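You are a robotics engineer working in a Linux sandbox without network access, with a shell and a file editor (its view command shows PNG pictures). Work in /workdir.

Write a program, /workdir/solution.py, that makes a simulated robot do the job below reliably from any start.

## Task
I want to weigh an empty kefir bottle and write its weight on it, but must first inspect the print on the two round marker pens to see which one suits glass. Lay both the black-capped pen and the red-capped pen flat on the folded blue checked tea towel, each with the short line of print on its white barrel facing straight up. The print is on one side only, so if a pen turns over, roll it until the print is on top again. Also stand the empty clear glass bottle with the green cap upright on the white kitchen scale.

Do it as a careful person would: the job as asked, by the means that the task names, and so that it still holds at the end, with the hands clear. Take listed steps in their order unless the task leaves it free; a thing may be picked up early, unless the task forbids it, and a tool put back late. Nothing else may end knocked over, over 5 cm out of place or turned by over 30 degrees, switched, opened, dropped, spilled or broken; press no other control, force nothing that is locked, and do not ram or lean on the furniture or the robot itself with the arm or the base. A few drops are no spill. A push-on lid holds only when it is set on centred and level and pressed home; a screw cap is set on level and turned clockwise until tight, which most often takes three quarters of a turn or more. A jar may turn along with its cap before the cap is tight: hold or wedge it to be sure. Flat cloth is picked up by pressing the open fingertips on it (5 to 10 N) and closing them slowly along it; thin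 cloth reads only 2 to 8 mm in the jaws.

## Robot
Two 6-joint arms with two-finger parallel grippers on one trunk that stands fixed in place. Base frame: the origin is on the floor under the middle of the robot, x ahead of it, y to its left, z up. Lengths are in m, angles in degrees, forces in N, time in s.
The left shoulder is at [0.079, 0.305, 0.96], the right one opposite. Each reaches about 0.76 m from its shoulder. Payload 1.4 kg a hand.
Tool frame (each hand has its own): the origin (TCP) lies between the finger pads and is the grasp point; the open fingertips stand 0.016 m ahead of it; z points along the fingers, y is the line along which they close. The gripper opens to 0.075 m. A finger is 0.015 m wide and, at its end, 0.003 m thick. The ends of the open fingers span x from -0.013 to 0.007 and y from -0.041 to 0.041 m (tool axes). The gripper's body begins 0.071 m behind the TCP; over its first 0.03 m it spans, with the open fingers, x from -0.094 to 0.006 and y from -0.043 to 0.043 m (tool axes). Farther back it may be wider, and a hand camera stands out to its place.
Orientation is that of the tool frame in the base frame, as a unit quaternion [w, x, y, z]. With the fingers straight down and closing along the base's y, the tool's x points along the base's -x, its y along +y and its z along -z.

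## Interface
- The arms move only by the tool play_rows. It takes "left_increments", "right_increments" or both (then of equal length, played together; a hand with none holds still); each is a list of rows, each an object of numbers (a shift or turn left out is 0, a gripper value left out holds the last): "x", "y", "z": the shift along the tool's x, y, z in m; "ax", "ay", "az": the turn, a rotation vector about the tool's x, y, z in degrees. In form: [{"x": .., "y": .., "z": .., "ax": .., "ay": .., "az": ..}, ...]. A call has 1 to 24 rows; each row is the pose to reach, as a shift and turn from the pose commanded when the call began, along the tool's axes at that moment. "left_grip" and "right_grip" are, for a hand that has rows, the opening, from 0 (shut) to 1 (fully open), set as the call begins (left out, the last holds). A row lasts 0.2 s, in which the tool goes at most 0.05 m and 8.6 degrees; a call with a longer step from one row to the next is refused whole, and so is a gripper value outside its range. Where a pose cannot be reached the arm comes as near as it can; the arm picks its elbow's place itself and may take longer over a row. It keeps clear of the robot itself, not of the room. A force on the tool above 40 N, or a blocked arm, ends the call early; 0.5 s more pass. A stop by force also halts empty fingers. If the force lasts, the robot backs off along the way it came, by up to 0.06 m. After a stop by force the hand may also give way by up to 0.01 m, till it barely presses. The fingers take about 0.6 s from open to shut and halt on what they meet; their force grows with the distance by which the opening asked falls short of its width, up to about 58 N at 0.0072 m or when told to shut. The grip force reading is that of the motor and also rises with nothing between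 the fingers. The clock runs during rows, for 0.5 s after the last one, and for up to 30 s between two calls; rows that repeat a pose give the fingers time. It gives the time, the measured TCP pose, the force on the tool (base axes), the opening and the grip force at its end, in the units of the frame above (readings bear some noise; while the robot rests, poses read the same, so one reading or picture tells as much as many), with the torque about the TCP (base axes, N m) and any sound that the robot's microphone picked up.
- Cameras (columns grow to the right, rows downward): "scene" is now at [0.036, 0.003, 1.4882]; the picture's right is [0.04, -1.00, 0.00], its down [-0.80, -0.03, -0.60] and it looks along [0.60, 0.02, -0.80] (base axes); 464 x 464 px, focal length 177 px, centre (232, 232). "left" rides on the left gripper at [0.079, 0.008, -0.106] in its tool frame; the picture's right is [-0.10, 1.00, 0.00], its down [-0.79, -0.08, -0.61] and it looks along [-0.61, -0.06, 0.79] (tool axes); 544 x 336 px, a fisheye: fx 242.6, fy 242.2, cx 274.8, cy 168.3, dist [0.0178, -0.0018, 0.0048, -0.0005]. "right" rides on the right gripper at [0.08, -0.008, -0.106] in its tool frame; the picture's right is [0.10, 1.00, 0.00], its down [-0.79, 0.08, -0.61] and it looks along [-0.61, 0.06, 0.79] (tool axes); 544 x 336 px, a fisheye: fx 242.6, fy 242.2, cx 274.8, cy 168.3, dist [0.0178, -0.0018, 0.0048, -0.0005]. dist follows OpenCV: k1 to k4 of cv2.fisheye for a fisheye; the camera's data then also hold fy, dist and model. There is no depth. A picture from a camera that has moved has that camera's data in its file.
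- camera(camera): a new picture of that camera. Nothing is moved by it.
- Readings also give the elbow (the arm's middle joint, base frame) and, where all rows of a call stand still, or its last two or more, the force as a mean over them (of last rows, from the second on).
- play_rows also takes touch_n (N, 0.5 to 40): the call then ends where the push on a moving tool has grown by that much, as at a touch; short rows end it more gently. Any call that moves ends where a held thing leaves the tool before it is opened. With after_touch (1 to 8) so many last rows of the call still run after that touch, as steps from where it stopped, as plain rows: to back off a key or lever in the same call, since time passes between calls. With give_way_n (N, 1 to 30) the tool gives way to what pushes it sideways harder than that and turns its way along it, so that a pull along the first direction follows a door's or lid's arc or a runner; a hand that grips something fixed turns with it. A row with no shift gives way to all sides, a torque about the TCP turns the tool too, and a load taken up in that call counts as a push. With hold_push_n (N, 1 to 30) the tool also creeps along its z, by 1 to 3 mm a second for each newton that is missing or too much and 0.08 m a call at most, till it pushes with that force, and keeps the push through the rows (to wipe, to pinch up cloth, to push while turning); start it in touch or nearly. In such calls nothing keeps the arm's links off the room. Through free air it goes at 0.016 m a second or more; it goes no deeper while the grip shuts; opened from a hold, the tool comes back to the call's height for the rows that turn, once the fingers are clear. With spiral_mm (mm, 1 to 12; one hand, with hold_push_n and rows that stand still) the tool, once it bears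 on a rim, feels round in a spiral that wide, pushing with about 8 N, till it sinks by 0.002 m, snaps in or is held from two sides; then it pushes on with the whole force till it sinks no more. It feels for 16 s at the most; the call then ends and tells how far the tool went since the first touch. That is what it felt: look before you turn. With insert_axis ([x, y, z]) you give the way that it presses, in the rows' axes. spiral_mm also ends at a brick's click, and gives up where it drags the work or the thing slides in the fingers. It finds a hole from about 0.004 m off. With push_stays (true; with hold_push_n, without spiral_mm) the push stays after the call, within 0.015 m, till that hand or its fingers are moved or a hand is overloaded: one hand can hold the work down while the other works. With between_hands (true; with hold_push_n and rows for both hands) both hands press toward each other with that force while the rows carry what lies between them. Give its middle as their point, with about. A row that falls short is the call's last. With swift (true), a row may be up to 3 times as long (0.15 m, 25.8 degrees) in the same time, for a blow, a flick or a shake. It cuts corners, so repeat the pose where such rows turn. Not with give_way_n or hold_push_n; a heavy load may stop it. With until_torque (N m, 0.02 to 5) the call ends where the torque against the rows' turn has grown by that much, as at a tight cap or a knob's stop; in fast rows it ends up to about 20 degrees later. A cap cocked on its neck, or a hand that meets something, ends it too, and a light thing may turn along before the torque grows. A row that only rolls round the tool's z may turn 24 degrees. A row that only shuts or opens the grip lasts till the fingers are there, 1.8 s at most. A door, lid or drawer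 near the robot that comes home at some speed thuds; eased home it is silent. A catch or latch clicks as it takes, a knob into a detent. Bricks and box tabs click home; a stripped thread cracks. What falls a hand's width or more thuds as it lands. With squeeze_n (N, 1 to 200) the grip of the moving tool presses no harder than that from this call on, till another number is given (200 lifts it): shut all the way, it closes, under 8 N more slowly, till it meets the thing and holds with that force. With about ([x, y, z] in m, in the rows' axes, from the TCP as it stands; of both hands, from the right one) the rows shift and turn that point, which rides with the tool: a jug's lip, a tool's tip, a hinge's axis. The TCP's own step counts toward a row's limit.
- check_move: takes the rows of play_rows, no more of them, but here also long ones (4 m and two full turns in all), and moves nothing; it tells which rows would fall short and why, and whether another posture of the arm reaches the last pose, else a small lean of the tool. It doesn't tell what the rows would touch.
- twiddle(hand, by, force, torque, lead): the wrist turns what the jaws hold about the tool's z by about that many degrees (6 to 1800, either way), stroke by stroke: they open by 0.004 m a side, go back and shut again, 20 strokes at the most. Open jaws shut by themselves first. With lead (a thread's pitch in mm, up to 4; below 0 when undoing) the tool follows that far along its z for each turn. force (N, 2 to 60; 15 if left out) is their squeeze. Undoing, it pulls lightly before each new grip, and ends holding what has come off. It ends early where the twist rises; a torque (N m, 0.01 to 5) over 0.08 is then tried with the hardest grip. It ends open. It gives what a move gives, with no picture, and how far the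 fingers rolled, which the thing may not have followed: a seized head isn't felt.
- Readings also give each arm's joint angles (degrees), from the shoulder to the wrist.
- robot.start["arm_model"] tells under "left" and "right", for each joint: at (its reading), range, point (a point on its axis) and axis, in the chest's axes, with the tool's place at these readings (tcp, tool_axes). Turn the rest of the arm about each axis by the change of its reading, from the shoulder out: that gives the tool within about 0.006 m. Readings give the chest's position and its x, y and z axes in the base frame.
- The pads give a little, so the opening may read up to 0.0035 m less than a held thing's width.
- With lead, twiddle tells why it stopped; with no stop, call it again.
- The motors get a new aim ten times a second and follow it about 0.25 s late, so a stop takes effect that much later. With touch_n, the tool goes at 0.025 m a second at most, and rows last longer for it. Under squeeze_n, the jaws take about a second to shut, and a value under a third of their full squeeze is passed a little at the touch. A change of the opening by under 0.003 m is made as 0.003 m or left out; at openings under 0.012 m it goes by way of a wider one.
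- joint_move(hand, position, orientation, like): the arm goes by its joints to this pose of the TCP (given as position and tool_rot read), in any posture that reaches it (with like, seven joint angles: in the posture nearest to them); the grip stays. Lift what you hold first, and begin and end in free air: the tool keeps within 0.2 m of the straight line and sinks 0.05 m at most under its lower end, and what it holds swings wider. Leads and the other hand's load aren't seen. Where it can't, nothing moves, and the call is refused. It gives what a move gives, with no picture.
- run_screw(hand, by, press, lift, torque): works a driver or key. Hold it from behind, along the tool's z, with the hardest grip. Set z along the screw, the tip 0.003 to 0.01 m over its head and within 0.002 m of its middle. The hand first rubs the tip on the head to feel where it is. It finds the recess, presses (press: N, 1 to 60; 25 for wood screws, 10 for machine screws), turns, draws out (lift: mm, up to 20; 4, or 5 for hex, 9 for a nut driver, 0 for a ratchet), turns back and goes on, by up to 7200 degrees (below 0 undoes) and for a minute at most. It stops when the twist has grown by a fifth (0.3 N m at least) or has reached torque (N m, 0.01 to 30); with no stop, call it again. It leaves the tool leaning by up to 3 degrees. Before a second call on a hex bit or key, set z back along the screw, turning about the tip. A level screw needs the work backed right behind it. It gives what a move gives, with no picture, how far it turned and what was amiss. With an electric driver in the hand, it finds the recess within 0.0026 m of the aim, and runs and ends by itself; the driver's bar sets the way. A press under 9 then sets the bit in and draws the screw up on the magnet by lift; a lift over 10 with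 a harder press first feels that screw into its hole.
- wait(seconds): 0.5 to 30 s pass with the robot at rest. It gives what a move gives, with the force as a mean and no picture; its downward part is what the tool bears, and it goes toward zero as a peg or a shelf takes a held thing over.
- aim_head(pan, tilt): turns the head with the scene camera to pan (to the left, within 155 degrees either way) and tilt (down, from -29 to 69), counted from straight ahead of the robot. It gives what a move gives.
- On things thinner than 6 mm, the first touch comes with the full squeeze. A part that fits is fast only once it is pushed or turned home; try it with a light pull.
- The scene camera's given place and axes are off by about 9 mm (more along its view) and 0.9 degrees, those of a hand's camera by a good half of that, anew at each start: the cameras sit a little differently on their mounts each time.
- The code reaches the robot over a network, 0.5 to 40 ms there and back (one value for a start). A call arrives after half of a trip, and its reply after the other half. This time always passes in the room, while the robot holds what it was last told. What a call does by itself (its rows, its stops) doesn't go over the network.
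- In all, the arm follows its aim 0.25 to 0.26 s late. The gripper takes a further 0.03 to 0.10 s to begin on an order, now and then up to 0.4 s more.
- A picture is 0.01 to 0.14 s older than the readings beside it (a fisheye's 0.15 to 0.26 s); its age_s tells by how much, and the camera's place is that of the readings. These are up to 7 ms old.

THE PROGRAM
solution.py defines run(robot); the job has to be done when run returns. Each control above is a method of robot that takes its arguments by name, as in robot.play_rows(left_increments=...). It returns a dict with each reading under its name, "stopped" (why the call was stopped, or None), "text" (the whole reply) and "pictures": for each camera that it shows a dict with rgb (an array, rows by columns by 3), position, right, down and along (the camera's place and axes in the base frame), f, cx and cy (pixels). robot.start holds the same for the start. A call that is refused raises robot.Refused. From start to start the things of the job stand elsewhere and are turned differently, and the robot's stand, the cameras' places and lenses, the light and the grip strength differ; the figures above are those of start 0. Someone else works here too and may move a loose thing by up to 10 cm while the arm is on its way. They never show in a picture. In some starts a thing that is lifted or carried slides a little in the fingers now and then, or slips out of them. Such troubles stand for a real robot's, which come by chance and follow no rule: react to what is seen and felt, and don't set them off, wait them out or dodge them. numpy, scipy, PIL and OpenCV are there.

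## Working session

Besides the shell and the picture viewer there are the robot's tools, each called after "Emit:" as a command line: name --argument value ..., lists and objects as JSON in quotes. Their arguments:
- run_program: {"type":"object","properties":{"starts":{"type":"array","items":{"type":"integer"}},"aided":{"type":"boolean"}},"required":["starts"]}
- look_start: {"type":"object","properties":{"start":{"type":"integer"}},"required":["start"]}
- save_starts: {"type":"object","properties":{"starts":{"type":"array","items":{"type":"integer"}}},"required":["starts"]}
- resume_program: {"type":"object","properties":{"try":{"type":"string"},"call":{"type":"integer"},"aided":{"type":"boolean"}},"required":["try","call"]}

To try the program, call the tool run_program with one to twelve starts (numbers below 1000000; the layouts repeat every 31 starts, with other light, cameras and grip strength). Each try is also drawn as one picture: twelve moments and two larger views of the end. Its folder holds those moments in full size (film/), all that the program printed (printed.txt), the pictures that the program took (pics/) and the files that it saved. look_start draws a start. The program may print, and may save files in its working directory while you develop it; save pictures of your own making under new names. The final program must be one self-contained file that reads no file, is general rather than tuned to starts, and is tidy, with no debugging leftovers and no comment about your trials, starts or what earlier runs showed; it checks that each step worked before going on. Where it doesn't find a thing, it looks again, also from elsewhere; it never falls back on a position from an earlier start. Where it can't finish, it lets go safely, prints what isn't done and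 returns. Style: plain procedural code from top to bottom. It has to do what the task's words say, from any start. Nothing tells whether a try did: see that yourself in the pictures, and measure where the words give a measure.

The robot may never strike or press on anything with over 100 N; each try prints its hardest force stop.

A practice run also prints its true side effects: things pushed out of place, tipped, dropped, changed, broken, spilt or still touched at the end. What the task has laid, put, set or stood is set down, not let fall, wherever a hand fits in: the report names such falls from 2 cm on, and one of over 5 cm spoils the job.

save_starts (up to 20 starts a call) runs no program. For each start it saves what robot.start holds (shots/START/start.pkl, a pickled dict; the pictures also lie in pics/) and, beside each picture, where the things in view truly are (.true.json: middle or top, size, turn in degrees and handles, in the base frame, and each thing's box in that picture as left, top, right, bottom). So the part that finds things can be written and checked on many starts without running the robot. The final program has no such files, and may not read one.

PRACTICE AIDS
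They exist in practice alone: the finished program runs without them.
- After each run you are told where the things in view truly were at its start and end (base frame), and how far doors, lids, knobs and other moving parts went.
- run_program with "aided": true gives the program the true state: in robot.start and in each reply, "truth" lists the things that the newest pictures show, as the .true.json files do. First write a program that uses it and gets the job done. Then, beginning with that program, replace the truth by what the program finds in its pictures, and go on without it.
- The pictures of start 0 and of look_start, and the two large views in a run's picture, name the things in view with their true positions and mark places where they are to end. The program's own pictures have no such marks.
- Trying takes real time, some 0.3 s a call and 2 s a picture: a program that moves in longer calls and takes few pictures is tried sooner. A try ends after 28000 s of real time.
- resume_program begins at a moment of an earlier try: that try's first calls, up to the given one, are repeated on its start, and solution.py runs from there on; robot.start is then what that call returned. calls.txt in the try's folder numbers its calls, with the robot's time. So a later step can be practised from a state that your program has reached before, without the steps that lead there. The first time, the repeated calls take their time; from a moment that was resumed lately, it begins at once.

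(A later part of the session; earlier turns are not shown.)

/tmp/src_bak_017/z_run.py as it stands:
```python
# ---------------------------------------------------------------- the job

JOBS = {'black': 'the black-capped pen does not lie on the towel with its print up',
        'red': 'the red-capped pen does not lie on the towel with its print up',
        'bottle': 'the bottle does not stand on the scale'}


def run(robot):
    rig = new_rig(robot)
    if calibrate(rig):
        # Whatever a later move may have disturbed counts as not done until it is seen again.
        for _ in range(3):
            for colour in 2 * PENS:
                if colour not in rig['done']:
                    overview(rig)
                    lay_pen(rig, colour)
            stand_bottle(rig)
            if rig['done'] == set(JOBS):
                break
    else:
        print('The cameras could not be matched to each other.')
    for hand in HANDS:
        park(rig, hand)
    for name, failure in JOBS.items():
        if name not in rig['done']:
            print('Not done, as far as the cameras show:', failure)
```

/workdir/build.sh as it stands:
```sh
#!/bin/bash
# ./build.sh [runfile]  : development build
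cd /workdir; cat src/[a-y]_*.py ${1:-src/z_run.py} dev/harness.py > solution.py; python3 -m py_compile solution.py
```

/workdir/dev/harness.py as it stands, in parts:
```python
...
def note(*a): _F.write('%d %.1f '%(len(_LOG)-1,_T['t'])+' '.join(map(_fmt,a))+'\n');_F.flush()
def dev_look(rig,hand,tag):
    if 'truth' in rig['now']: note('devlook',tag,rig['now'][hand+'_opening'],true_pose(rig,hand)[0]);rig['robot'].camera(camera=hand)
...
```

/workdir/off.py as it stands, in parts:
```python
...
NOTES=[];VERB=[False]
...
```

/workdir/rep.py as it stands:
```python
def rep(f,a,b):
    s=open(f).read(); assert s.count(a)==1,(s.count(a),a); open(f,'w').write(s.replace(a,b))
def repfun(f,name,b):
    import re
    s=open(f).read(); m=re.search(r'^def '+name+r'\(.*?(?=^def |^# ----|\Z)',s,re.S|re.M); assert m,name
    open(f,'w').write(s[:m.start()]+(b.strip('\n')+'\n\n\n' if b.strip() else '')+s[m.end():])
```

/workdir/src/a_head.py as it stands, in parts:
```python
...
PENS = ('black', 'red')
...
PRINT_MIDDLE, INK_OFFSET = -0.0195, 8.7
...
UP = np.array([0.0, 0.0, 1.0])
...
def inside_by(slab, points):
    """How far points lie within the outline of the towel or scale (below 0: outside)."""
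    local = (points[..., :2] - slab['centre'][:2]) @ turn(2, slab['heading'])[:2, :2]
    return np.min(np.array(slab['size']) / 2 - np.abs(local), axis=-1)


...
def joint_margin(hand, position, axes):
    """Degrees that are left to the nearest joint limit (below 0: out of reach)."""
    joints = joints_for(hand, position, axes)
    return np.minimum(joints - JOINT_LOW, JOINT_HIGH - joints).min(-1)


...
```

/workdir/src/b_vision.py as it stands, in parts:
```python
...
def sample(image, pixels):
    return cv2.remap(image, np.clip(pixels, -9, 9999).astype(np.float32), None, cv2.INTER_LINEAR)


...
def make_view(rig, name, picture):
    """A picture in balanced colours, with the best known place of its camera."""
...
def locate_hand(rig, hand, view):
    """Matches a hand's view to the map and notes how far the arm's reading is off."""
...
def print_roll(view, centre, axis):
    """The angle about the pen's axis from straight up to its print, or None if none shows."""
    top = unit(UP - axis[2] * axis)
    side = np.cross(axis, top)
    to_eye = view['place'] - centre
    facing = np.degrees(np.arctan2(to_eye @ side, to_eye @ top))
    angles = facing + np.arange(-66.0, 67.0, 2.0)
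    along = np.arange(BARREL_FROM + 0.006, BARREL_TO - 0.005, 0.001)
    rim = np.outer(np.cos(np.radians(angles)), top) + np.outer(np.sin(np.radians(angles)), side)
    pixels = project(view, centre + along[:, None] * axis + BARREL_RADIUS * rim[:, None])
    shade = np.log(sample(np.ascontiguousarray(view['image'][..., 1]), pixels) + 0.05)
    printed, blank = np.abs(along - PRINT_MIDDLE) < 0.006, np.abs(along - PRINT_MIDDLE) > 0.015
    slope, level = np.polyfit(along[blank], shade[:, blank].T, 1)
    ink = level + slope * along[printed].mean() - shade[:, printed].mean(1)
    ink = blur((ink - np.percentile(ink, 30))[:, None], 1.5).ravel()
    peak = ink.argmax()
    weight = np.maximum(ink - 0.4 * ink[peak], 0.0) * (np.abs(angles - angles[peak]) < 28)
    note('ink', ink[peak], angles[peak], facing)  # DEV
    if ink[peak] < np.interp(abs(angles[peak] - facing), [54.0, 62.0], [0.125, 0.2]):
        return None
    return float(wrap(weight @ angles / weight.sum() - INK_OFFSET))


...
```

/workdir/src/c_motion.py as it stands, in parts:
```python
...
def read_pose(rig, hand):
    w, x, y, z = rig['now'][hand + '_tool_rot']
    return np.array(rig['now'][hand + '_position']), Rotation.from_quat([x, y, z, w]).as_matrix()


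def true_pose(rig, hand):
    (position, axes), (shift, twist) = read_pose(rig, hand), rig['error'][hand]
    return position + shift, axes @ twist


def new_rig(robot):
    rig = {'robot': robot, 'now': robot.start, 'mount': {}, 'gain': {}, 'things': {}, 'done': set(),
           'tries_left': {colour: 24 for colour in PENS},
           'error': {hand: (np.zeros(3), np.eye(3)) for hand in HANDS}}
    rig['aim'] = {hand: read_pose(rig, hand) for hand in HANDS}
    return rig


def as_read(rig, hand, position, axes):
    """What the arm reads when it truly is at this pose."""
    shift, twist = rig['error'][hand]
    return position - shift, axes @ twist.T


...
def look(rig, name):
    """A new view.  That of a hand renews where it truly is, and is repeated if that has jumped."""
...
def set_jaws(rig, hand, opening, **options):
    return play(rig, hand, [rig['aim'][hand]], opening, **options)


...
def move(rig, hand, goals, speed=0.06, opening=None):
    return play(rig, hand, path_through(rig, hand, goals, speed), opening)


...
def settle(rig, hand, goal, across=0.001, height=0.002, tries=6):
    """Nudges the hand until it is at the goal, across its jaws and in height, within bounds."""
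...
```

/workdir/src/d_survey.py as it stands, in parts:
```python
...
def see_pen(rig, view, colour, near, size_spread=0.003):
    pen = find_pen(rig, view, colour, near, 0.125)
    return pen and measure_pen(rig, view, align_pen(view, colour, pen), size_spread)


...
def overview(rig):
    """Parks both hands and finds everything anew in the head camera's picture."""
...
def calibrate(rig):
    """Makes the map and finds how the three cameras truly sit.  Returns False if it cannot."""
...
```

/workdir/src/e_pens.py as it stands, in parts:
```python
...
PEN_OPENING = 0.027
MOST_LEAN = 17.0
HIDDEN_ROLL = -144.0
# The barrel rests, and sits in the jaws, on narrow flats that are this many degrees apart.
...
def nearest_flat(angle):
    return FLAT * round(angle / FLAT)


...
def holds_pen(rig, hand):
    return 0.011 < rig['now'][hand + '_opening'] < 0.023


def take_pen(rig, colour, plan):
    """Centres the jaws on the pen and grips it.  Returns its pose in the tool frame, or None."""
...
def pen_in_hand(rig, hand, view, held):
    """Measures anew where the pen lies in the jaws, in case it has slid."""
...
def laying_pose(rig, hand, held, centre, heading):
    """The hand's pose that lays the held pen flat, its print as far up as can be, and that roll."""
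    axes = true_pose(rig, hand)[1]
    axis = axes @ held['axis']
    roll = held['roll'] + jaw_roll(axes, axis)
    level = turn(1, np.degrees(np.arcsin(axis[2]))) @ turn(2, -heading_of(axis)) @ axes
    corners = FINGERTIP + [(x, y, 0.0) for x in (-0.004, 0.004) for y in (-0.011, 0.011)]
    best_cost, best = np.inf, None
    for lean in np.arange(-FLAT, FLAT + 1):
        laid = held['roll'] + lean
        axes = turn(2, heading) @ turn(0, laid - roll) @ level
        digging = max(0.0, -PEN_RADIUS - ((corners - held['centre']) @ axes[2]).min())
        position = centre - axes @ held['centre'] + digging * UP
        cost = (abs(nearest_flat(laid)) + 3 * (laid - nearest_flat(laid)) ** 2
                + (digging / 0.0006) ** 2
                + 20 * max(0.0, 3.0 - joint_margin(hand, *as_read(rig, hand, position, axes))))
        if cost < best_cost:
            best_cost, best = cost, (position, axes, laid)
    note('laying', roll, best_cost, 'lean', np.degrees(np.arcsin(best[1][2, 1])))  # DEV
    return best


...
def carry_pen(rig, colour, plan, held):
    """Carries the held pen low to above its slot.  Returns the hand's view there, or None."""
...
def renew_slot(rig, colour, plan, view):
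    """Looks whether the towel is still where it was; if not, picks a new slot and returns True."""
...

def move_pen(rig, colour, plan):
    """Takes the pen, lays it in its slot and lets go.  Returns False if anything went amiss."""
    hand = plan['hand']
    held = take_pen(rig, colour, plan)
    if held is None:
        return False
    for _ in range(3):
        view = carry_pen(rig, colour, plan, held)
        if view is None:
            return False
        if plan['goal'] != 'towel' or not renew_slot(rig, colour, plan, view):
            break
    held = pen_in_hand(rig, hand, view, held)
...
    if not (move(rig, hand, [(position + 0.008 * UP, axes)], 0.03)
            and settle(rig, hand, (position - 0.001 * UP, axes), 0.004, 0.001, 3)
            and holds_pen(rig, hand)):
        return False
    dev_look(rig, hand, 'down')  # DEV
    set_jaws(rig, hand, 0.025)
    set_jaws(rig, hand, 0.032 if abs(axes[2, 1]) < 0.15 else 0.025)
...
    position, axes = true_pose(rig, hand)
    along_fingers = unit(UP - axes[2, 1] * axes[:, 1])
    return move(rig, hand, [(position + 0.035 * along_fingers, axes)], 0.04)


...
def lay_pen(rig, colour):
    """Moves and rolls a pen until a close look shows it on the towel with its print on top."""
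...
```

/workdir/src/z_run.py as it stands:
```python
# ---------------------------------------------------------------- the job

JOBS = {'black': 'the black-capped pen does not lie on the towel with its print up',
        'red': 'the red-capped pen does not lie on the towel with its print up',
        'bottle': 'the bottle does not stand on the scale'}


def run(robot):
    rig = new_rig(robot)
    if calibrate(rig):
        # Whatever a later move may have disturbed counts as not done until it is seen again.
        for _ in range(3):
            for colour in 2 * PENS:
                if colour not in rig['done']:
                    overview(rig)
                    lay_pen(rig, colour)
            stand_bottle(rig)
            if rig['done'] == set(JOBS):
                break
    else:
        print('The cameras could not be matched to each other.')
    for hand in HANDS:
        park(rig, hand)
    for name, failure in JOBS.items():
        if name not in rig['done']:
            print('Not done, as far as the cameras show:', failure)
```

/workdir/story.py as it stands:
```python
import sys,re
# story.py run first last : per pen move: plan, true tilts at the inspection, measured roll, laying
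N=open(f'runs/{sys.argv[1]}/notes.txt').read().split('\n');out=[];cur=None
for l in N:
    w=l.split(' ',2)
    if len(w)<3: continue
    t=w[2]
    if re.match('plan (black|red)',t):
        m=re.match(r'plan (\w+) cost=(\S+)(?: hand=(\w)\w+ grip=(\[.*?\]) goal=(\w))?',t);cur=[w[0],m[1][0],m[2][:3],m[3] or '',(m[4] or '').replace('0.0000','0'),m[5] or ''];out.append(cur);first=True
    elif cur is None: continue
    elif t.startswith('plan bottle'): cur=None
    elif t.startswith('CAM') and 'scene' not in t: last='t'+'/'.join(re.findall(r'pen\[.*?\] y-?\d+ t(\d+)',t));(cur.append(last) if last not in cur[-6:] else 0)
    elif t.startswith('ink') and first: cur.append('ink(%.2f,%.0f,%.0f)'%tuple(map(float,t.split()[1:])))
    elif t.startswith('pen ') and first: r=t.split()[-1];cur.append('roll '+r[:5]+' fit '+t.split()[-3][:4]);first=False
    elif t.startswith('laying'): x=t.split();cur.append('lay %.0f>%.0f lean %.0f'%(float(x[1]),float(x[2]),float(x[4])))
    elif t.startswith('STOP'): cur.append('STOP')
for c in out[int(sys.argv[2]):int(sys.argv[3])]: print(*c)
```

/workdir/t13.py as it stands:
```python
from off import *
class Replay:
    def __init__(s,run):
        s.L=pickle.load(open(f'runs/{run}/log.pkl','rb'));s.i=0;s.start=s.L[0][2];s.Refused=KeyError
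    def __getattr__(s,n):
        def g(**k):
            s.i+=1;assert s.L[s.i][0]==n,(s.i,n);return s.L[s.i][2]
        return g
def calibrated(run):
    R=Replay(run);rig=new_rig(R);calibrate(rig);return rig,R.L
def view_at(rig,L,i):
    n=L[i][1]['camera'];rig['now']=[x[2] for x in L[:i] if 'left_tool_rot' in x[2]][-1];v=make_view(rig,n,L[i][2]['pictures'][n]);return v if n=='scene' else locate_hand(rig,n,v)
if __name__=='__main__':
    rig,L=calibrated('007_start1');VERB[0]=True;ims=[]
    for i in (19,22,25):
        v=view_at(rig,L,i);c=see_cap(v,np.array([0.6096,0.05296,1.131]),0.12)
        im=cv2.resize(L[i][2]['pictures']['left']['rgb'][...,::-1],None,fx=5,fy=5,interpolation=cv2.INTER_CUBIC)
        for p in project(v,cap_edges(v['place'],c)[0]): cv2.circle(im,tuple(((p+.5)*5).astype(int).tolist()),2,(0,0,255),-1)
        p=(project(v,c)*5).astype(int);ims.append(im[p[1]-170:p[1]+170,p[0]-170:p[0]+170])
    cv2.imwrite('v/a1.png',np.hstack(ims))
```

```bash
cd /workdir && cp dev/final_v1.py solution.py; python3 story.py 020_start322 0 400 | cut -c1-200; cat t20.py t21.py
```

```text
16 b 1.9 r [0 22 0 0] t t0/0 ink(0.38,15,11) roll 0.877 fit 1 t1/0 lay -0>1 lean -0
47 b 0.4 r [0 22 0 0] t t0/0 ink(0.40,14,12) roll -0.25 fit 1
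54 r 2.6 l [180 30 0 0] t t0/0 ink(0.30,8,26) roll -0.97 fit 0.97
57 r 2.0 l [180 34 0 0] t t0/0 ink(0.37,9,19) roll -0.19 fit 1 t0/1 lay -0>0 lean 0
90 r 1.1 l [180 34 0 0] t t0/0 ink(0.36,8,16) roll -0.23 fit 1
97 b 1.4 r [0 22 0 0] t t0/0 ink(0.40,15,15) roll 0.291 fit 1
# collects the inspection views of aided runs
from t13 import *
import re
D=[]
for d in sorted(glob.glob('runs/01[45]_*')):
    run=d[5:];N=open(d+'/notes.txt').read().split('\n')
    try: rig,L=calibrated(run)
    except AssertionError: print('skip',run);continue
    col=None
    for l in N:
        w=l.split()
        if len(w)<4: continue
        if w[2]=='slab' and w[3]=='towel': x=re.search(r'\[(.*)\] (\S+)',l);tow={'centre':np.r_[np.array(x[1].split(),float),COUNTER_Z+TOWEL_HEIGHT],'heading':float(x[2]),'size':TOWEL_SIZE}
        if w[2]=='plan' and w[3] in PENS: col=w[3]
        if w[2]=='spot' and col==w[3] and L[int(w[0])][1].get('camera') in HANDS:
            i=int(w[0]);near=np.array(re.search(r'\[(.*)\]',l)[1].split(),float);v=view_at(rig,L,i)
            T=min([x for x in L[i][2]['truth'] if x['name']=='marker pen'],key=lambda x:np.linalg.norm(x['centre'][:2]-near))
            v['image']=v['image'].astype(np.float16);v['clear']=v['clear']>0
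            D.append((run,i,col,near,v,tow,T));col=None
pickle.dump(D,open('v/insp.pkl','wb'));print(len(D))
from off import *
D=pickle.load(open('v/insp.pkl','rb'));R=[]
for run,i,col,near,v,tow,T in D:
    v=dict(v,image=v['image'].astype(np.float32),clear=v['clear'].astype(np.float32));NOTES.clear()
    p=see_pen({'things':{'towel':tow}},v,col,near);al=[n for n in NOTES if n[0]=='align'][0];ink=[n for n in NOTES if n[0]=='ink'][0]
    err=None if p['roll'] is None else abs(p['roll'])-T['tilt'];R.append((T['tilt'],ink[1],err if err is not None else np.nan,p['fitting'],abs(al[3][0]-al[3][1])))
    if al[1] or abs(wrap(p['heading']-T['yaw']))>5 or p['fitting']<.9 or (T['tilt']<60 and (err is None or abs(err)>4.5 or ink[1]<.22)) or (T['tilt']>100 and ink[1]>.09):
        print(run,i,col,'t',T['tilt'],'flip',al[1],'%.3f'%al[2],al[3],'dh %.0f'%wrap(p['heading']-T['yaw']),'fit',p['fitting'],'ink %.2f'%ink[1],p['roll'] and round(p['roll'],1))
R=np.array(R);v=R[:,0]<60
print(np.percentile(R[v,1],[0,5,50]),np.percentile(R[R[:,0]>100,1],[50,95,100]),np.nanstd(R[R[:,0]==0,2]),np.nanmax(R[R[:,0]==0,2]),R[:,4].min())
```

```bash
cd /workdir && cmp solution.py dev/final_v1.py; cat off.py t13.py | head -60
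```

```text
import glob,pickle,json,time,types,sys
for _f in sorted(glob.glob('/workdir/src/[a-y]_*.py')): exec(compile(open(_f).read(),_f,'exec'))
np.set_printoptions(suppress=True,linewidth=220,precision=3)
NOTES=[];VERB=[False]
def note(*a):
    NOTES.append(a)
    if VERB[0]: print('   ',*[np.round(x,3) if isinstance(x,(float,np.floating,np.ndarray)) else x for x in a])
def rig_of(start): return new_rig(types.SimpleNamespace(start=start))
from off import *
class Replay:
    def __init__(s,run):
        s.L=pickle.load(open(f'runs/{run}/log.pkl','rb'));s.i=0;s.start=s.L[0][2];s.Refused=KeyError
    def __getattr__(s,n):
        def g(**k):
            s.i+=1;assert s.L[s.i][0]==n,(s.i,n);return s.L[s.i][2]
        return g
def calibrated(run):
    R=Replay(run);rig=new_rig(R);calibrate(rig);return rig,R.L
def view_at(rig,L,i):
    n=L[i][1]['camera'];rig['now']=[x[2] for x in L[:i] if 'left_tool_rot' in x[2]][-1];v=make_view(rig,n,L[i][2]['pictures'][n]);return v if n=='scene' else locate_hand(rig,n,v)
if __name__=='__main__':
    rig,L=calibrated('007_start1');VERB[0]=True;ims=[]
    for i in (19,22,25):
        v=view_at(rig,L,i);c=see_cap(v,np.array([0.6096,0.05296,1.131]),0.12)
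        im=cv2.resize(L[i][2]['pictures']['left']['rgb'][...,::-1],None,fx=5,fy=5,interpolation=cv2.INTER_CUBIC)
        for p in project(v,cap_edges(v['place'],c)[0]): cv2.circle(im,tuple(((p+.5)*5).astype(int).tolist()),2,(0,0,255),-1)
        p=(project(v,c)*5).astype(int);ims.append(im[p[1]-170:p[1]+170,p[0]-170:p[0]+170])
    cv2.imwrite('v/a1.png',np.hstack(ims))
```

```bash
cd /workdir && cat > t23.py <<'E'
from t13 import *
rig,L=calibrated('020_start322');overview(rig);parked=dict(rig['now'])
def nominal(h):
    p,R=read_pose({'now':L[0][2]},h);c=L[0][2]['pictures'][h];A=np.array([c['right'],c['down'],c['along']]).T
    return R.T@(np.array(c['position'])-p),R.T@A
def view_of(path):
    h=path.split('_')[-1][:-4];c=json.load(open(path[:-4]+'.json'));c['rgb']=cv2.imread(path)[...,::-1].copy()
    m=nominal(h);A=np.array([c['right'],c['down'],c['along']]).T;R=A@m[1].T;p=np.array(c['position'])-R@m[0]
    q=Rotation.from_matrix(R).as_quat();rig['now']=dict(parked,**{h+'_position':p,h+'_tool_rot':[q[3],*q[:3]],h+'_opening':0.075})
    return locate_hand(rig,h,make_view(rig,h,c))
if __name__=='__main__':
  D=[]
  for n in '069l 077r 082r 089l 092l 127l 132l 165l 169l 203l 207l 210l 214l 245l 250l 281l 286l 317l 321l 354l 358l 389l 393l 424l'.split():
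    v=view_of(glob.glob(f'runs/019_start322/pics/{n[:3]}_{n[3]}*.png')[0]);NOTES.clear()
    near=np.array([0.487,0.08]) if int(n[:3])<100 else np.array([0.475,-0.02])
    p=see_pen(rig,v,'red',near);ink=[x for x in NOTES if x[0]=='ink']
    D.append((n,near,dict(v,image=v['image'].astype(np.float16)),rig['things']['towel']))
    print(n,p and (p['centre'],round(p['heading']),'fit',round(p['fitting'],2),'roll',p['roll'] and round(p['roll'])),ink and np.round(ink[0][1:],2))
  pickle.dump(D,open('v/insp322.pkl','wb'))
E
python3 t23.py
```

```text
069l (array([0.542, 0.074, 0.919]), -161, 'fit', np.float64(0.79), 'roll', -9) [ 1.17  2.85 38.85]
077r (array([0.542, 0.074, 0.919]), -161, 'fit', np.float64(0.94), 'roll', 56) [ 0.29 69.74  3.74]
082r (array([0.542, 0.074, 0.919]), -161, 'fit', np.float64(0.99), 'roll', 57) [ 0.32 64.8  16.8 ]
089l (array([0.542, 0.074, 0.919]), -161, 'fit', np.float64(0.99), 'roll', 60) [ 0.38 66.79 18.79]
092l (array([0.542, 0.074, 0.919]), -161, 'fit', np.float64(0.98), 'roll', 56) [ 0.35 64.86 30.86]
127l (array([ 0.481, -0.017,  0.935]), 168, 'fit', np.float64(1.0), 'roll', 58) [ 0.18 66.11 12.11]
132l (array([ 0.481, -0.017,  0.935]), 168, 'fit', np.float64(0.99), 'roll', 56) [ 0.33 62.98 26.98]
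165l (array([ 0.482, -0.019,  0.935]), 168, 'fit', np.float64(1.0), 'roll', 38) [ 0.26 45.41 13.41]
169l (array([ 0.482, -0.019,  0.935]), 168, 'fit', np.float64(0.99), 'roll', 38) [ 0.39 45.8  27.8 ]
203l (array([ 0.482, -0.014,  0.935]), 168, 'fit', np.float64(0.98), 'roll', 57) [ 0.26 66.9  10.9 ]
207l (array([ 0.482, -0.014,  0.935]), 168, 'fit', np.float64(0.99), 'roll', 56) [ 0.33 63.09 27.09]
210l (array([ 0.482, -0.014,  0.935]), 168, 'fit', np.float64(0.99), 'roll', 56) [ 0.23 62.8  18.8 ]
214l (array([ 0.482, -0.014,  0.935]), 168, 'fit', np.float64(0.99), 'roll', 56) [ 0.33 63.57 27.57]
245l (array([ 0.483, -0.018,  0.935]), 168, 'fit', np.float64(0.99), 'roll', 58) [ 0.21 65.92 11.92]
250l (array([ 0.482, -0.018,  0.935]), 168, 'fit', np.float64(0.99), 'roll', 56) [ 0.32 62.83 26.83]
281l (array([ 0.483, -0.017,  0.935]), 168, 'fit', np.float64(0.96), 'roll', 58) [ 0.21 65.91 11.91]
286l (array([ 0.483, -0.017,  0.935]), 168, 'fit', np.float64(1.0), 'roll', 56) [ 0.33 62.99 26.99]
317l (array([ 0.482, -0.017,  0.935]), 168, 'fit', np.float64(0.98), 'roll', 58) [ 0.19 65.46 11.46]
321l (array([ 0.483, -0.017,  0.935]), 168, 'fit', np.float64(1.0), 'roll', 56) [ 0.33 64.45 26.45]
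354l (array([ 0.482, -0.018,  0.935]), 168, 'fit', np.float64(0.99), 'roll', 59) [ 0.21 66.66 12.66]
358l (array([ 0.482, -0.017,  0.935]), 168, 'fit', np.float64(0.98), 'roll', 57) [ 0.34 65.33 27.33]
389l (array([ 0.483, -0.022,  0.935]), 168, 'fit', np.float64(1.0), 'roll', 18) [ 0.35 26.57 14.57]
393l (array([ 0.483, -0.021,  0.935]), 168, 'fit', np.float64(0.99), 'roll', 19) [ 0.36 26.86 28.86]
424l (array([ 0.482, -0.023,  0.935]), 168, 'fit', np.float64(1.0), 'roll', 0) [ 0.32  7.85 15.85]
```

```bash
cd /workdir && grep -n camera runs/019_start322/calls.txt | sed -n '22p;42p'; cat > dev/only_red.py <<'E'
def run(robot):
    rig = new_rig(robot)
    calibrate(rig)
    rig['tries_left']['red']=7
    overview(rig)
    lay_pen(rig, 'red')
    print(rig['done'])
E
./build.sh dev/only_red.py
```

```text
104:104 188.7 s camera
213:213 335.3 s camera
```

```bash
cd /workdir && sed -n '100,122p' runs/019_start322/calls.txt | tr '\n' ';'
```

```text
100 183.9 s play_rows;101 185.1 s play_rows;102 186.6 s play_rows;103 188.7 s wait;104 188.7 s camera;105 190.6 s play_rows;106 191.7 s play_rows;107 193.8 s wait;108 193.9 s camera;109 197.6 s play_rows;110 198.3 s play_rows;111 199.3 s play_rows;112 201.4 s wait;113 201.4 s camera;114 202.8 s play_rows;115 204.8 s play_rows;116 206.9 s wait;117 206.9 s camera;118 208.4 s play_rows;119 209.5 s play_rows;120 210.8 s play_rows;121 211.6 s play_rows;122 212.9 s play_rows;
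```

Emit:
resume_program --try "019_start322" --call 103 --aided true

```text
start 322: the program ran to its end; ended at 540 s after 244 calls; force stops 0; side effects: none; picture: runs/021_start322/film.png
truly, at the start (base frame, m): marker pen middle [0.489, -0.26, 0.919], turned -13.0 degrees; folded tea towel middle [0.471, -0.043, 0.918], turned -80.0 degrees; marker pen middle [0.487, 0.1, 0.919], turned -167.0 degrees; glass bottle middle [0.693, 0.008, 1.023], turned -159.0 degrees; kitchen scale pan top [0.538, 0.27, 0.928], turned -90.0 degrees; kitchen scale tare button middle [0.434, 0.215, 0.929], slid to -0.0 (shut 0.0, open 0.002); kitchen scale middle [0.52, 0.27, 0.919], turned -90.0 degrees; top left unit drawer middle [0.577, 0.5, 0.786], slid to 0.0 (shut 0.0, open 0.475); wooden spoon middle [0.42, -0.8, 0.918], turned -90.0 degrees; small glass bowl middle [0.73, 0.22, 0.939], turned -90.0 degrees
truly, at the end (base frame, m): marker pen middle [0.47, -0.083, 0.934], turned -12.0 degrees; folded tea towel middle [0.478, -0.051, 0.918], turned -80.0 degrees; marker pen middle [0.482, -0.028, 0.936], turned 168.0 degrees; glass bottle middle [0.693, 0.008, 1.023], turned -159.0 degrees; green bottle cap middle [0.693, 0.008, 1.131], turned -159.0 degrees; kitchen scale middle [0.52, 0.27, 0.919], turned -90.0 degrees; small glass bowl middle [0.73, 0.22, 0.939], turned -90.0 degrees; cotton string middle [0.792, -0.224, 0.911]; wooden spoon middle [0.42, -0.8, 0.918], turned -90.0 degrees; white plastic strainer middle [0.89, -0.097, 0.996], turned -120.0 degrees; muslin jar cover middle [0.73, -0.39, 0.91], its own corners [[0.635, -0.328, 0.91], [0.668, -0.485, 0.91], [0.825, -0.452, 0.91], [0.792, -0.295, 0.91]], 100% lying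 open; glass measuring jug middle [0.933, -0.055, 0.958], turned -19.0 degrees
truly, parts that move: kitchen scale tare button slides from 0 (shut) to 2 (open) mm: -0 at the start, -0 to -0 on the way, -0 at the end; top left unit drawer slides from 0 (shut) to 475 (open) mm: 0 at the start, 0 to 0 on the way, 0 at the end; dial turns from 0 (shut) to 355 (open) degrees: 0 at the start, 0 to 0 on the way, 0 at the end; right middle cupboard door turns from 0 (shut) to 108 (open) degrees: 0 at the start, 0 to 0 on the way, 0 at the end; left middle cupboard door turns from 0 (shut) to 108 (open) degrees: 0 at the start, 0 to 0 on the way, 0 at the end
set()
```

```bash
cd /workdir && cp dev/final_v1.py solution.py; R=$(ls runs | tail -1); echo $R; python3 story.py $R 0 400 | cut -c1-200; cat > tt.py <<'E'
from off import *
L=pickle.load(open(f'runs/{sys.argv[1]}/log.pkl','rb'));h=sys.argv[2];a,b=int(sys.argv[3]),int(sys.argv[4]);k_=int(sys.argv[5])
N={}
for l in open(f'runs/{sys.argv[1]}/notes.txt'):
    w=l.split()
    if w[2] in('held','laying','settle'): N.setdefault(int(w[0]),[]).append(' '.join(w[2:7] if w[2]=='settle' else w[2:]))
for i,(n,k,r) in enumerate(L):
    if n=='play_rows' and a<=i<=b and h+'_increments' in k:
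        p,R=read_pose({'now':r},h);T=[t for t in r.get('truth',[]) if t['name']=='marker pen'];t=T[min(k_,len(T)-1)]
        print(i,np.round(p*1e3,1),'lean %.1f'%np.degrees(np.arcsin(R[2,1])),r[h+'_opening'],t['centre'],t['yaw'],'t',t['tilt'],*N.get(i,[]))
E
python3 tt.py $R left 25 75 1 | cut -c1-220
```

```text
021_start322
15 r 2.0 r [180 26 4 0] t t0/54 ink(0.24,68,2) roll 53.4 fit 0.97
22 r 2.1 l [180 30 -17 0] t t0/54 ink(0.22,66,16) roll 58.62 fit 1 t0/55 lay 54>18 lean 18 t0/19
58 r 1.1 l [180 30 -17 0] t t54/54 ink(0.19,67,13) roll 58.89 fit 0.97 t54/55 lay 54>18 lean 18 t54/19
94 r 1.1 l [180 30 -17 0] t t54/54 ink(0.19,66,12) roll 58.81 fit 0.97 t54/55 lay 53>21 lean 17 t54/20
131 r 1.1 l [180 30 -17 0] t t54/54 ink(0.17,68,12) roll 59.62 fit 0.96 t54/56 lay 53>21 lean 17 t54/22
167 r 1.1 l [180 30 -17 0] t t54/54 ink(0.19,65,13) roll 57.98 fit 0.97 t54/55 lay 53>18 lean 18 t54/19
203 r 1.1 l [180 30 -17 0] t t54/18 ink(0.37,26,16) roll 17.72 fit 1 t54/19 t54/20 lay 17>0 lean -0 t54/2
25 [ 462.8   10.9 1004.8] lean 2.3 0.075 [0.476, -0.015, 0.934] 168.0 t 54
28 [ 460.1   43.2 1010.5] lean 2.4 0.075 [0.476, -0.015, 0.934] 168.0 t 54
31 [471.9 -11.4 985. ] lean -14.4 0.0445 [0.476, -0.015, 0.934] 168.0 t 54
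32 [472.  -10.9 984.8] lean -14.4 0.0445 [0.476, -0.015, 0.934] 168.0 t 54 settle 1.476 [1.381 -1.456 -8.567]
33 [472.8 -12.9 976.6] lean -14.2 0.0445 [0.476, -0.015, 0.934] 168.0 t 54 settle 0.7346 [0.5805 0.5438 -0.3665]
36 [473.6 -12.2 976.3] lean -14.4 0.0386 [0.476, -0.015, 0.934] 168.0 t 54 settle 3.2 [-0.678 -3.004 -21]
37 [474.  -14.9 960. ] lean -14.5 0.0386 [0.476, -0.015, 0.934] 168.0 t 54 settle 0.8845 [-1.078 -0.304 -4.703]
38 [473.4 -15.  954.7] lean -14.5 0.0386 [0.476, -0.015, 0.934] 168.0 t 54 settle -0.4619 [-0.478 -0.204 0.5973]
41 [473.  -14.6 952.3] lean -14.4 0.0275 [0.476, -0.015, 0.934] 168.0 t 54 settle -1.736 [-1.307 -2.099 -1.661]
42 [472.9 -16.7 951. ] lean -14.4 0.0275 [0.476, -0.015, 0.934] 168.0 t 54 settle -0.1341 [-1.207 0.0015 -0.361]
43 [472.9 -17.2 949.3] lean -14.5 0.0157 [0.476, -0.015, 0.935] 169.0 t 55
44 [472.9 -17.2 949.3] lean -14.5 0.0157 [0.476, -0.015, 0.935] 169.0 t 55
45 [472.3 -16.4 965.8] lean -14.4 0.0157 [0.475, -0.014, 0.951] 169.0 t 55
46 [472.  -19.9 968.9] lean -14.9 0.0157 [0.475, -0.017, 0.954] 169.0 t 55
51 [468.  -28.7 965.5] lean 19.3 0.0157 [0.475, -0.02, 0.946] 168.0 t 21 settle -6.396 [1.617 -1.91 -17.11]
52 [469.9 -29.4 954.1] lean 20.8 0.0157 [0.476, -0.021, 0.935] 168.0 t 19 settle -2.961 [-0.2826 -1.21 -5.711]
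53 [469.9 -29.7 954.2] lean 20.9 0.0157 [0.476, -0.021, 0.935] 168.0 t 19 settle -2.726 [-0.2826 -0.9102 -5.811]
54 [469.7 -29.8 954.1] lean 21.1 0.0157 [0.476, -0.021, 0.935] 168.0 t 19
56 [469.7 -29.3 955.1] lean 21.3 0.0254 [0.476, -0.022, 0.935] 168.0 t 18
57 [469.7 -29.3 955.1] lean 21.3 0.0254 [0.476, -0.022, 0.935] 168.0 t 18
58 [456.6 -25.1 986.7] lean 20.7 0.0256 [0.476, -0.017, 0.934] 168.0 t 54
59 [454.2 -21.2 993. ] lean 20.7 0.0256 [0.476, -0.017, 0.934] 168.0 t 54
60 [460.7   2.  997.6] lean 2.7 0.075 [0.476, -0.017, 0.934] 168.0 t 54
63 [ 460.6    2.6 1011.7] lean 2.4 0.075 [0.476, -0.017, 0.934] 168.0 t 54
64 [ 460.4   40.1 1010.5] lean 2.6 0.075 [0.476, -0.017, 0.934] 168.0 t 54
67 [471.9 -13.8 989.8] lean -14.5 0.0442 [0.476, -0.017, 0.934] 168.0 t 54
68 [472.1 -13.7 989.6] lean -14.5 0.0442 [0.476, -0.017, 0.934] 168.0 t 54 settle 3.25 [1.605 -1.146 -13.23]
69 [473.6 -15.2 974.2] lean -14.2 0.0442 [0.476, -0.017, 0.934] 168.0 t 54 settle -0.2865 [0.1054 0.3541 2.173]
72 [473.6 -15.1 973.9] lean -14.2 0.0382 [0.476, -0.017, 0.934] 168.0 t 54 settle 3.097 [-0.457 -2.322 -18.6]
73 [474.6 -17.3 957.2] lean -14.3 0.0382 [0.476, -0.017, 0.934] 168.0 t 54 settle 0.1552 [-1.457 -0.1221 -1.895]
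```

```bash
cd /workdir && python3 - <<'E'
import pickle
L=pickle.load(open('runs/021_start322/log.pkl','rb'))
last=None
for i,(n,k,r) in enumerate(L[:135]):
    T=r.get('truth',[])
    s=([(t['centre'],t['tilt']) for t in T if t['name']=='marker pen'][:1],[(t['centre'],t['tilt']) for t in T if t['name']=='folded tea towel'])
    if s!=last: print(i,n,s,r.get('left_wrist_force'),r.get('left_opening'))
    last=s
print(L[57][2]['left_joint angles'],L[58][2]['left_joint angles'])
E
python3 tl.py 021_start322 left 51 58 | cut -c1-170; awk '$1>=46&&$1<=51' runs/021_start322/notes.txt | grep -e held -e locate -e laying
```

```text
0 start ([([0.466, -0.068, 0.936], 0)], [([0.472, -0.044, 0.918], 0)]) [4.2, -4.4, 1.8] 0.075
43 play_rows ([([0.466, -0.068, 0.936], 0)], [([0.472, -0.043, 0.918], 0)]) [-0.5, 1.9, 0.7] 0.0157
52 play_rows ([([0.466, -0.067, 0.936], 0)], [([0.472, -0.043, 0.918], 0)]) [-5.5, 7.7, -0.1] 0.0157
56 play_rows ([([0.465, -0.077, 0.934], 55)], [([0.472, -0.045, 0.918], 0)]) [-3.4, 3.9, 2.8] 0.0254
57 play_rows ([([0.465, -0.077, 0.934], 54)], [([0.472, -0.045, 0.918], 0)]) [-3.5, 3.8, 3.4] 0.0254
58 play_rows ([([0.464, -0.077, 0.934], 54)], [([0.472, -0.045, 0.918], 0)]) [-1.6, 3.6, -1.5] 0.0256
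77 play_rows ([([0.465, -0.077, 0.934], 54)], [([0.472, -0.045, 0.918], 0)]) [4.0, -2.8, 3.5] 0.0272
78 play_rows ([([0.465, -0.077, 0.934], 54)], [([0.473, -0.045, 0.918], 0)]) [4.2, -3.0, 4.9] 0.0272
79 play_rows ([([0.465, -0.077, 0.934], 54)], [([0.473, -0.044, 0.918], 0)]) [-1.7, 1.1, -0.7] 0.0157
88 play_rows ([([0.466, -0.077, 0.934], 54)], [([0.474, -0.045, 0.918], 0)]) [-3.1, 4.0, 0.5] 0.0157
92 play_rows ([([0.467, -0.078, 0.934], 54)], [([0.474, -0.046, 0.918], 0)]) [2.6, -3.2, 6.0] 0.0254
94 play_rows ([([0.466, -0.078, 0.934], 54)], [([0.474, -0.046, 0.918], 0)]) [-3.1, 3.5, -0.5] 0.0256
116 play_rows ([([0.467, -0.077, 0.934], 54)], [([0.474, -0.045, 0.918], 0)]) [2.1, -1.0, 1.9] 0.0157
118 play_rows ([([0.466, -0.077, 0.934], 54)], [([0.474, -0.045, 0.918], 0)]) [-4.0, 3.2, -3.2] 0.0157
125 play_rows ([([0.467, -0.077, 0.934], 54)], [([0.474, -0.045, 0.918], 0)]) [-2.3, 3.8, 0.2] 0.0157
127 play_rows ([([0.467, -0.077, 0.934], 54)], [([0.475, -0.045, 0.918], 0)]) [-0.6, 1.1, 3.0] 0.0157
129 play_rows ([([0.467, -0.078, 0.934], 54)], [([0.475, -0.045, 0.918], 0)]) [-7.4, 7.9, 0.2] 0.0254
[47.4, 59.4, 0.0, 25.1, 76.2, 123.8, 22.0] [48.1, 57.5, 0.0, 21.2, 81.8, 123.7, 22.7]
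51 p [468.  -28.7 965.5] aim-p [ 0.8 -1.  -8.7] rot [-1.   0.4  0.7] tilt 37.1 dj [ 2.7 -3.1  1.5] F [-4.0, 5.8, -0.7] 0.0157 
52 p [469.9 -29.4 954.1] aim-p [  0.5  -2.1 -14.4] rot [-0.8  0.8  0.8] tilt 37.8 dj [ 2.6 -1.7  0.5] F [-5.5, 7.7, -0.1] 0.0157 
53 p [469.9 -29.7 954.2] aim-p [  0.1  -3.  -20.2] rot [-0.4  1.4  0.7] tilt 37.9 dj [ 2.8 -0.9 -0.1] F [3.3, -6.0, 5.3] 0.0157 
54 p [469.7 -29.8 954.1] aim-p [ -2.2  -4.4 -23.1] rot [0.2 2.1 0.8] tilt 38.3 dj [ 3.3 -1.6  0.6] F [2.9, -3.9, 5.0] 0.0157 
55 left [([0.693, 0.008, 1.023], 0), ([0.693, 0.008, 1.131], 0)]
56 p [469.7 -29.3 955.1] aim-p [ -2.2  -4.9 -24.1] rot [0.3 2.  0.6] tilt 38.2 dj [ 2.8 -0.3 -0.3] F [-3.4, 3.9, 2.8] 0.0254 
57 p [469.7 -29.3 955.1] aim-p [ -2.2  -4.9 -24.1] rot [0.3 2.  0.6] tilt 38.2 dj [ 2.8 -0.3 -0.3] F [-3.5, 3.8, 3.4] 0.0254 
58 p [456.6 -25.1 986.7] aim-p [-0.8 -2.1 -7.7] rot [-0.4  0.5  0.6] tilt 38.4 dj [ 1.  -0.1 -0. ] F [-1.6, 3.6, -1.5] 0.0256 
48 286.4 locate left 549 [6.961 4.696 -1.955] [1.429 1.567 -2.646]
50 288.9 held [3.57 -0.8713 12.8] [2.941 -0.0000 13.22] pitch 0.1526 0.659 fit 0.325
50 288.9 laying 53.53 18 lean 18
```

```bash
cd /workdir && cat > e.py <<'E'
from rep import *
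f='src/b_vision.py'
rep(f,"""    slope, level = np.polyfit(""","""    unhidden = sample(view['clear'], pixels).min(0) > 0.5
    if not unhidden[np.abs(along - PRINT_MIDDLE) < 0.018].all():
        note('ink', -1.0, 0.0, facing)  # DEV
        return None
    blank &= unhidden
    slope, level = np.polyfit(""")
f='src/e_pens.py'
rep(f,"""        cost = (abs(nearest_flat(laid)) + 3 * (laid - nearest_flat(laid)) ** 2
                + (digging / 0.0006) ** 2
                + 20 * max(0.0, 3.0 - joint_margin(hand, *as_read(rig, hand, position, axes))))
""","""        margin = min(joint_margin(hand, *as_read(rig, hand, position - back * axes[:, 2], axes))
                     for back in (0.0, RETREAT))
        cost = (abs(nearest_flat(laid)) + 3 * (laid - nearest_flat(laid)) ** 2
                + (digging / 0.0006) ** 2 + 20 * max(0.0, 2.0 - margin))
""")
rep(f,"MOST_LEAN = 17.0\n","RETREAT = 0.025\nMOST_LEAN = 17.0\n")
repfun(f,'move_pen','''
def set_pen_down(rig, colour, plan, held):
    """Lays the held pen in its slot, opens the jaws a little and draws back along the fingers."""
    hand = plan['hand']
    position, axes, roll = laying_pose(rig, hand, held, plan['centre'], plan['heading'])
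    rolling = abs(axes[2, 1] - true_pose(rig, hand)[1][2, 1]) > 0.15
    if not move(rig, hand, [(position + (0.014 if rolling else 0.008) * UP, axes)], 0.03):
        return False
    if rolling:
        # The arm's error changes with the lean, so it is measured anew.
        look(rig, hand)
    if not (settle(rig, hand, (position - 0.001 * UP, axes), 0.004, 0.001, 3)
            and holds_pen(rig, hand)):
        return False
    dev_look(rig, hand, 'down')  # DEV
    set_jaws(rig, hand, 0.025)
    set_jaws(rig, hand, 0.032 if abs(axes[2, 1]) < 0.15 else 0.025)
    rig['things'][colour] = {'centre': plan['centre'], 'heading': plan['heading'], 'roll': roll}
    position, axes = true_pose(rig, hand)
    return move(rig, hand, [(position - (RETREAT + 0.015) * axes[:, 2], axes)], 0.04)


def move_pen(rig, colour, plan):
    """Takes the pen, lays it in its slot and lets go.  Returns False if anything went amiss."""
    held = take_pen(rig, colour, plan)
    if held is None:
        return False
    for _ in range(3):
        view = carry_pen(rig, colour, plan, held)
        if view is None:
            return False
        if plan['goal'] != 'towel' or not renew_slot(rig, colour, plan, view):
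            break
    return set_pen_down(rig, colour, plan, pen_in_hand(rig, plan['hand'], view, held))
''')
E
python3 e.py && python3 t23.py | cut -c1-4,60- | awk '{printf "%s; ", $0}' | sed 's/np.float64//g'; echo; python3 t21.py 2>&1 | tail -14 | cut -c1-170
```

```text
069l(0.79), 'roll', None) [-1.    0.   38.85]; 077r(0.94), 'roll', 56) [ 0.29 69.74  3.74]; 082r(0.99), 'roll', 57) [ 0.32 64.8  16.8 ]; 089l(0.99), 'roll', 60) [ 0.38 66.79 18.79]; 092l(0.98), 'roll', 56) [ 0.35 64.86 30.86]; 127l64(1.0), 'roll', 58) [ 0.18 66.11 12.11]; 132l64(0.99), 'roll', 56) [ 0.33 62.98 26.98]; 165l64(1.0), 'roll', 38) [ 0.26 45.41 13.41]; 169l64(0.99), 'roll', 38) [ 0.39 45.8  27.8 ]; 203l64(0.98), 'roll', 57) [ 0.26 66.9  10.9 ]; 207l64(0.99), 'roll', 56) [ 0.33 63.09 27.09]; 210l64(0.99), 'roll', 56) [ 0.23 62.8  18.8 ]; 214l64(0.99), 'roll', 56) [ 0.33 63.57 27.57]; 245l64(0.99), 'roll', 58) [ 0.21 65.92 11.92]; 250l64(0.99), 'roll', 56) [ 0.32 62.83 26.83]; 281l64(0.96), 'roll', 58) [ 0.21 65.91 11.91]; 286l64(1.0), 'roll', 56) [ 0.33 62.99 26.99]; 317l64(0.98), 'roll', 58) [ 0.19 65.46 11.46]; 321l64(1.0), 'roll', 56) [ 0.33 64.45 26.45]; 354l64(0.99), 'roll', 59) [ 0.21 66.66 12.66]; 358l64(0.98), 'roll', 57) [ 0.34 65.33 27.33]; 389l64(1.0), 'roll', 18) [ 0.35 26.57 14.57]; 393l64(0.99), 'roll', 19) [ 0.36 26.86 28.86]; 424l64(1.0), 'roll', 0) [ 0.32  7.85 15.85]; 
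015_start134 235 red t 54 flip 0 -0.035 [1. 0.] dh -1 fit 1.0 ink 0.41 60.1
015_start134 269 red t 54 flip 0 -0.038 [0.979 0.   ] dh -1 fit 1.0 ink 0.31 59.1
015_start134 336 red t 54 flip 0 -0.037 [1. 0.] dh -0 fit 1.0 ink 0.32 60.5
015_start134 965 black t 0 flip 0 -0.028 [1. 0.] dh 0 fit 0.975 ink 0.16 3.3
015_start134 1142 red t 162 flip 0 -0.035 [1. 0.] dh -0 fit 0.975 ink 0.10 None
015_start134 1175 red t 108 flip 0 -0.034 [1. 0.] dh 0 fit 1.0 ink 0.09 None
015_start134 1245 red t 36 flip 0 -0.035 [1. 0.] dh 0 fit 1.0 ink 0.29 -42.8
015_start134 1278 red t 54 flip 0 -0.032 [1. 0.] dh -1 fit 1.0 ink 0.43 61.0
015_start134 1380 black t 54 flip 0 -0.026 [1. 0.] dh -3 fit 0.5375 ink 0.55 72.1
015_start134 1484 red t 54 flip 0 -0.033 [1. 0.] dh -0 fit 1.0 ink 0.45 61.0
015_start134 1518 red t 54 flip 0 -0.037 [1. 0.] dh -0 fit 1.0 ink 0.48 59.8
015_start153 57 black t 54 flip 0 -0.016 [0.833 0.   ] dh 0 fit 0.975 ink 0.43 -58.9
015_start153 132 black t 0 flip 0 -0.018 [0.872 0.008] dh -1 fit 1.0 ink 0.22 1.8
[0.16  0.289 0.402] [0.062 0.092 0.098] 0.7852420293788213 3.6756544172930035 0.5
```

```bash
cd /workdir && ./build.sh dev/only_red.py
```

```text
(no output)
```

Emit:
resume_program --try "019_start322" --call 103 --aided true

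```text
start 322: the program ran to its end; ended at 344 s after 97 calls; force stops 0; side effects: none; picture: runs/022_start322/film.png
truly, at the start (base frame, m): marker pen middle [0.489, -0.26, 0.919], turned -13.0 degrees; folded tea towel middle [0.471, -0.043, 0.918], turned -80.0 degrees; marker pen middle [0.487, 0.1, 0.919], turned -167.0 degrees; glass bottle middle [0.693, 0.008, 1.023], turned -159.0 degrees; kitchen scale pan top [0.538, 0.27, 0.928], turned -90.0 degrees; kitchen scale tare button middle [0.434, 0.215, 0.929], slid to -0.0 (shut 0.0, open 0.002); kitchen scale middle [0.52, 0.27, 0.919], turned -90.0 degrees; top left unit drawer middle [0.577, 0.5, 0.786], slid to 0.0 (shut 0.0, open 0.475); wooden spoon middle [0.42, -0.8, 0.918], turned -90.0 degrees; small glass bowl middle [0.73, 0.22, 0.939], turned -90.0 degrees
truly, at the end (base frame, m): marker pen middle [0.467, -0.069, 0.936], turned -12.0 degrees; folded tea towel middle [0.473, -0.045, 0.918], turned -80.0 degrees; marker pen middle [0.477, -0.02, 0.936], turned 168.0 degrees; glass bottle middle [0.693, 0.008, 1.023], turned -159.0 degrees; kitchen scale pan top [0.538, 0.27, 0.928], turned -90.0 degrees; green bottle cap middle [0.693, 0.008, 1.131], turned -159.0 degrees; kitchen scale middle [0.52, 0.27, 0.919], turned -90.0 degrees; small glass bowl middle [0.73, 0.22, 0.939], turned -90.0 degrees; wooden spoon middle [0.42, -0.8, 0.918], turned -90.0 degrees; cotton string middle [0.792, -0.224, 0.911]
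truly, parts that move: kitchen scale tare button slides from 0 (shut) to 2 (open) mm: -0 at the start, -0 to -0 on the way, -0 at the end; top left unit drawer slides from 0 (shut) to 475 (open) mm: 0 at the start, 0 to 0 on the way, 0 at the end; dial turns from 0 (shut) to 355 (open) degrees: 0 at the start, 0 to 0 on the way, 0 at the end; left middle cupboard door turns from 0 (shut) to 108 (open) degrees: 0 at the start, 0 to 0 on the way, 0 at the end
{'red'}
```

```bash
cd /workdir && cp dev/final_v1.py solution.py; R=$(ls runs | tail -1); echo $R; python3 story.py $R 0 400 | cut -c1-200; python3 tt.py $R left 46 62 1 | cut -c1-150
```

```text
022_start322
15 r 2.1 l [180 34 0 0] t t0/54 ink(0.20,64,18) roll 57.05 fit 1
22 r 1.1 l [180 30 -17 0] t t0/54 ink(0.22,64,18) roll 56.73 fit 0.98 t0/53 lay 53>30 lean 16 t0/22 t0/20
57 r 1.1 l [180 30 -17 0] t t0/18 ink(0.38,27,15) roll 17.75 fit 0.98 t0/20 lay 17>0 lean 0 t0/4 t0/2
93 r 1.1 l [180 34 0 0] t t0/0 ink(0.36,9,15) roll -0.47 fit 0.98
48 [468.6 -27.4 972.8] lean 17.3 0.0157 [0.477, -0.02, 0.954] 168.0 t 22
51 [467.7 -27.9 955. ] lean 18.9 0.0157 [0.476, -0.019, 0.935] 168.0 t 20 settle -0.1628 [-0.3992 0.4289 -1.737]
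52 [467.6 -27.9 954.3] lean 19.0 0.0157 [0.476, -0.019, 0.935] 168.0 t 20 settle 0.05154 [-0.2992 0.4289 -1.037]
53 [468.4 -27.  954.7] lean 18.9 0.0157 [0.476, -0.019, 0.935] 168.0 t 20
55 [468.9 -26.4 955.1] lean 19.1 0.0254 [0.476, -0.02, 0.935] 168.0 t 18
56 [468.9 -26.4 955.1] lean 19.1 0.0254 [0.476, -0.02, 0.935] 168.0 t 18
57 [ 447.   -30.6 1000.2] lean 17.9 0.0256 [0.476, -0.02, 0.935] 168.0 t 18
58 [ 459.     4.  1001.8] lean 2.8 0.075 [0.476, -0.02, 0.935] 168.0 t 18
61 [ 457.9    5.2 1012.9] lean 2.5 0.075 [0.476, -0.02, 0.935] 168.0 t 18
62 [ 459.5   40.6 1011. ] lean 2.6 0.075 [0.476, -0.02, 0.935] 168.0 t 18
```

```bash
cd /workdir && cat > dev/misroll.py <<'E'
_inspect=inspect_pen;_S={}
def inspect_pen(rig,colour,plan):
    p=_inspect(rig,colour,plan)
    rng=_S.setdefault('rng',np.random.default_rng(int(rig['robot'].start['pictures']['scene']['rgb'].sum())))
    off=_S.setdefault(colour,rng.choice([-36,36]))
    if p and inside_by(rig['things']['towel'],p['centre'])<0 and p['roll'] is not None: p['roll']+=off
    return p
def run(robot):
    rig = new_rig(robot)
    calibrate(rig)
    for colour in 3 * PENS:
        if colour not in rig['done'] and len(_LOG)<600:
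            overview(rig)
            lay_pen(rig, colour)
    overview(rig);print(rig['done'])
E
./build.sh dev/misroll.py
```

```text
(no output)
```

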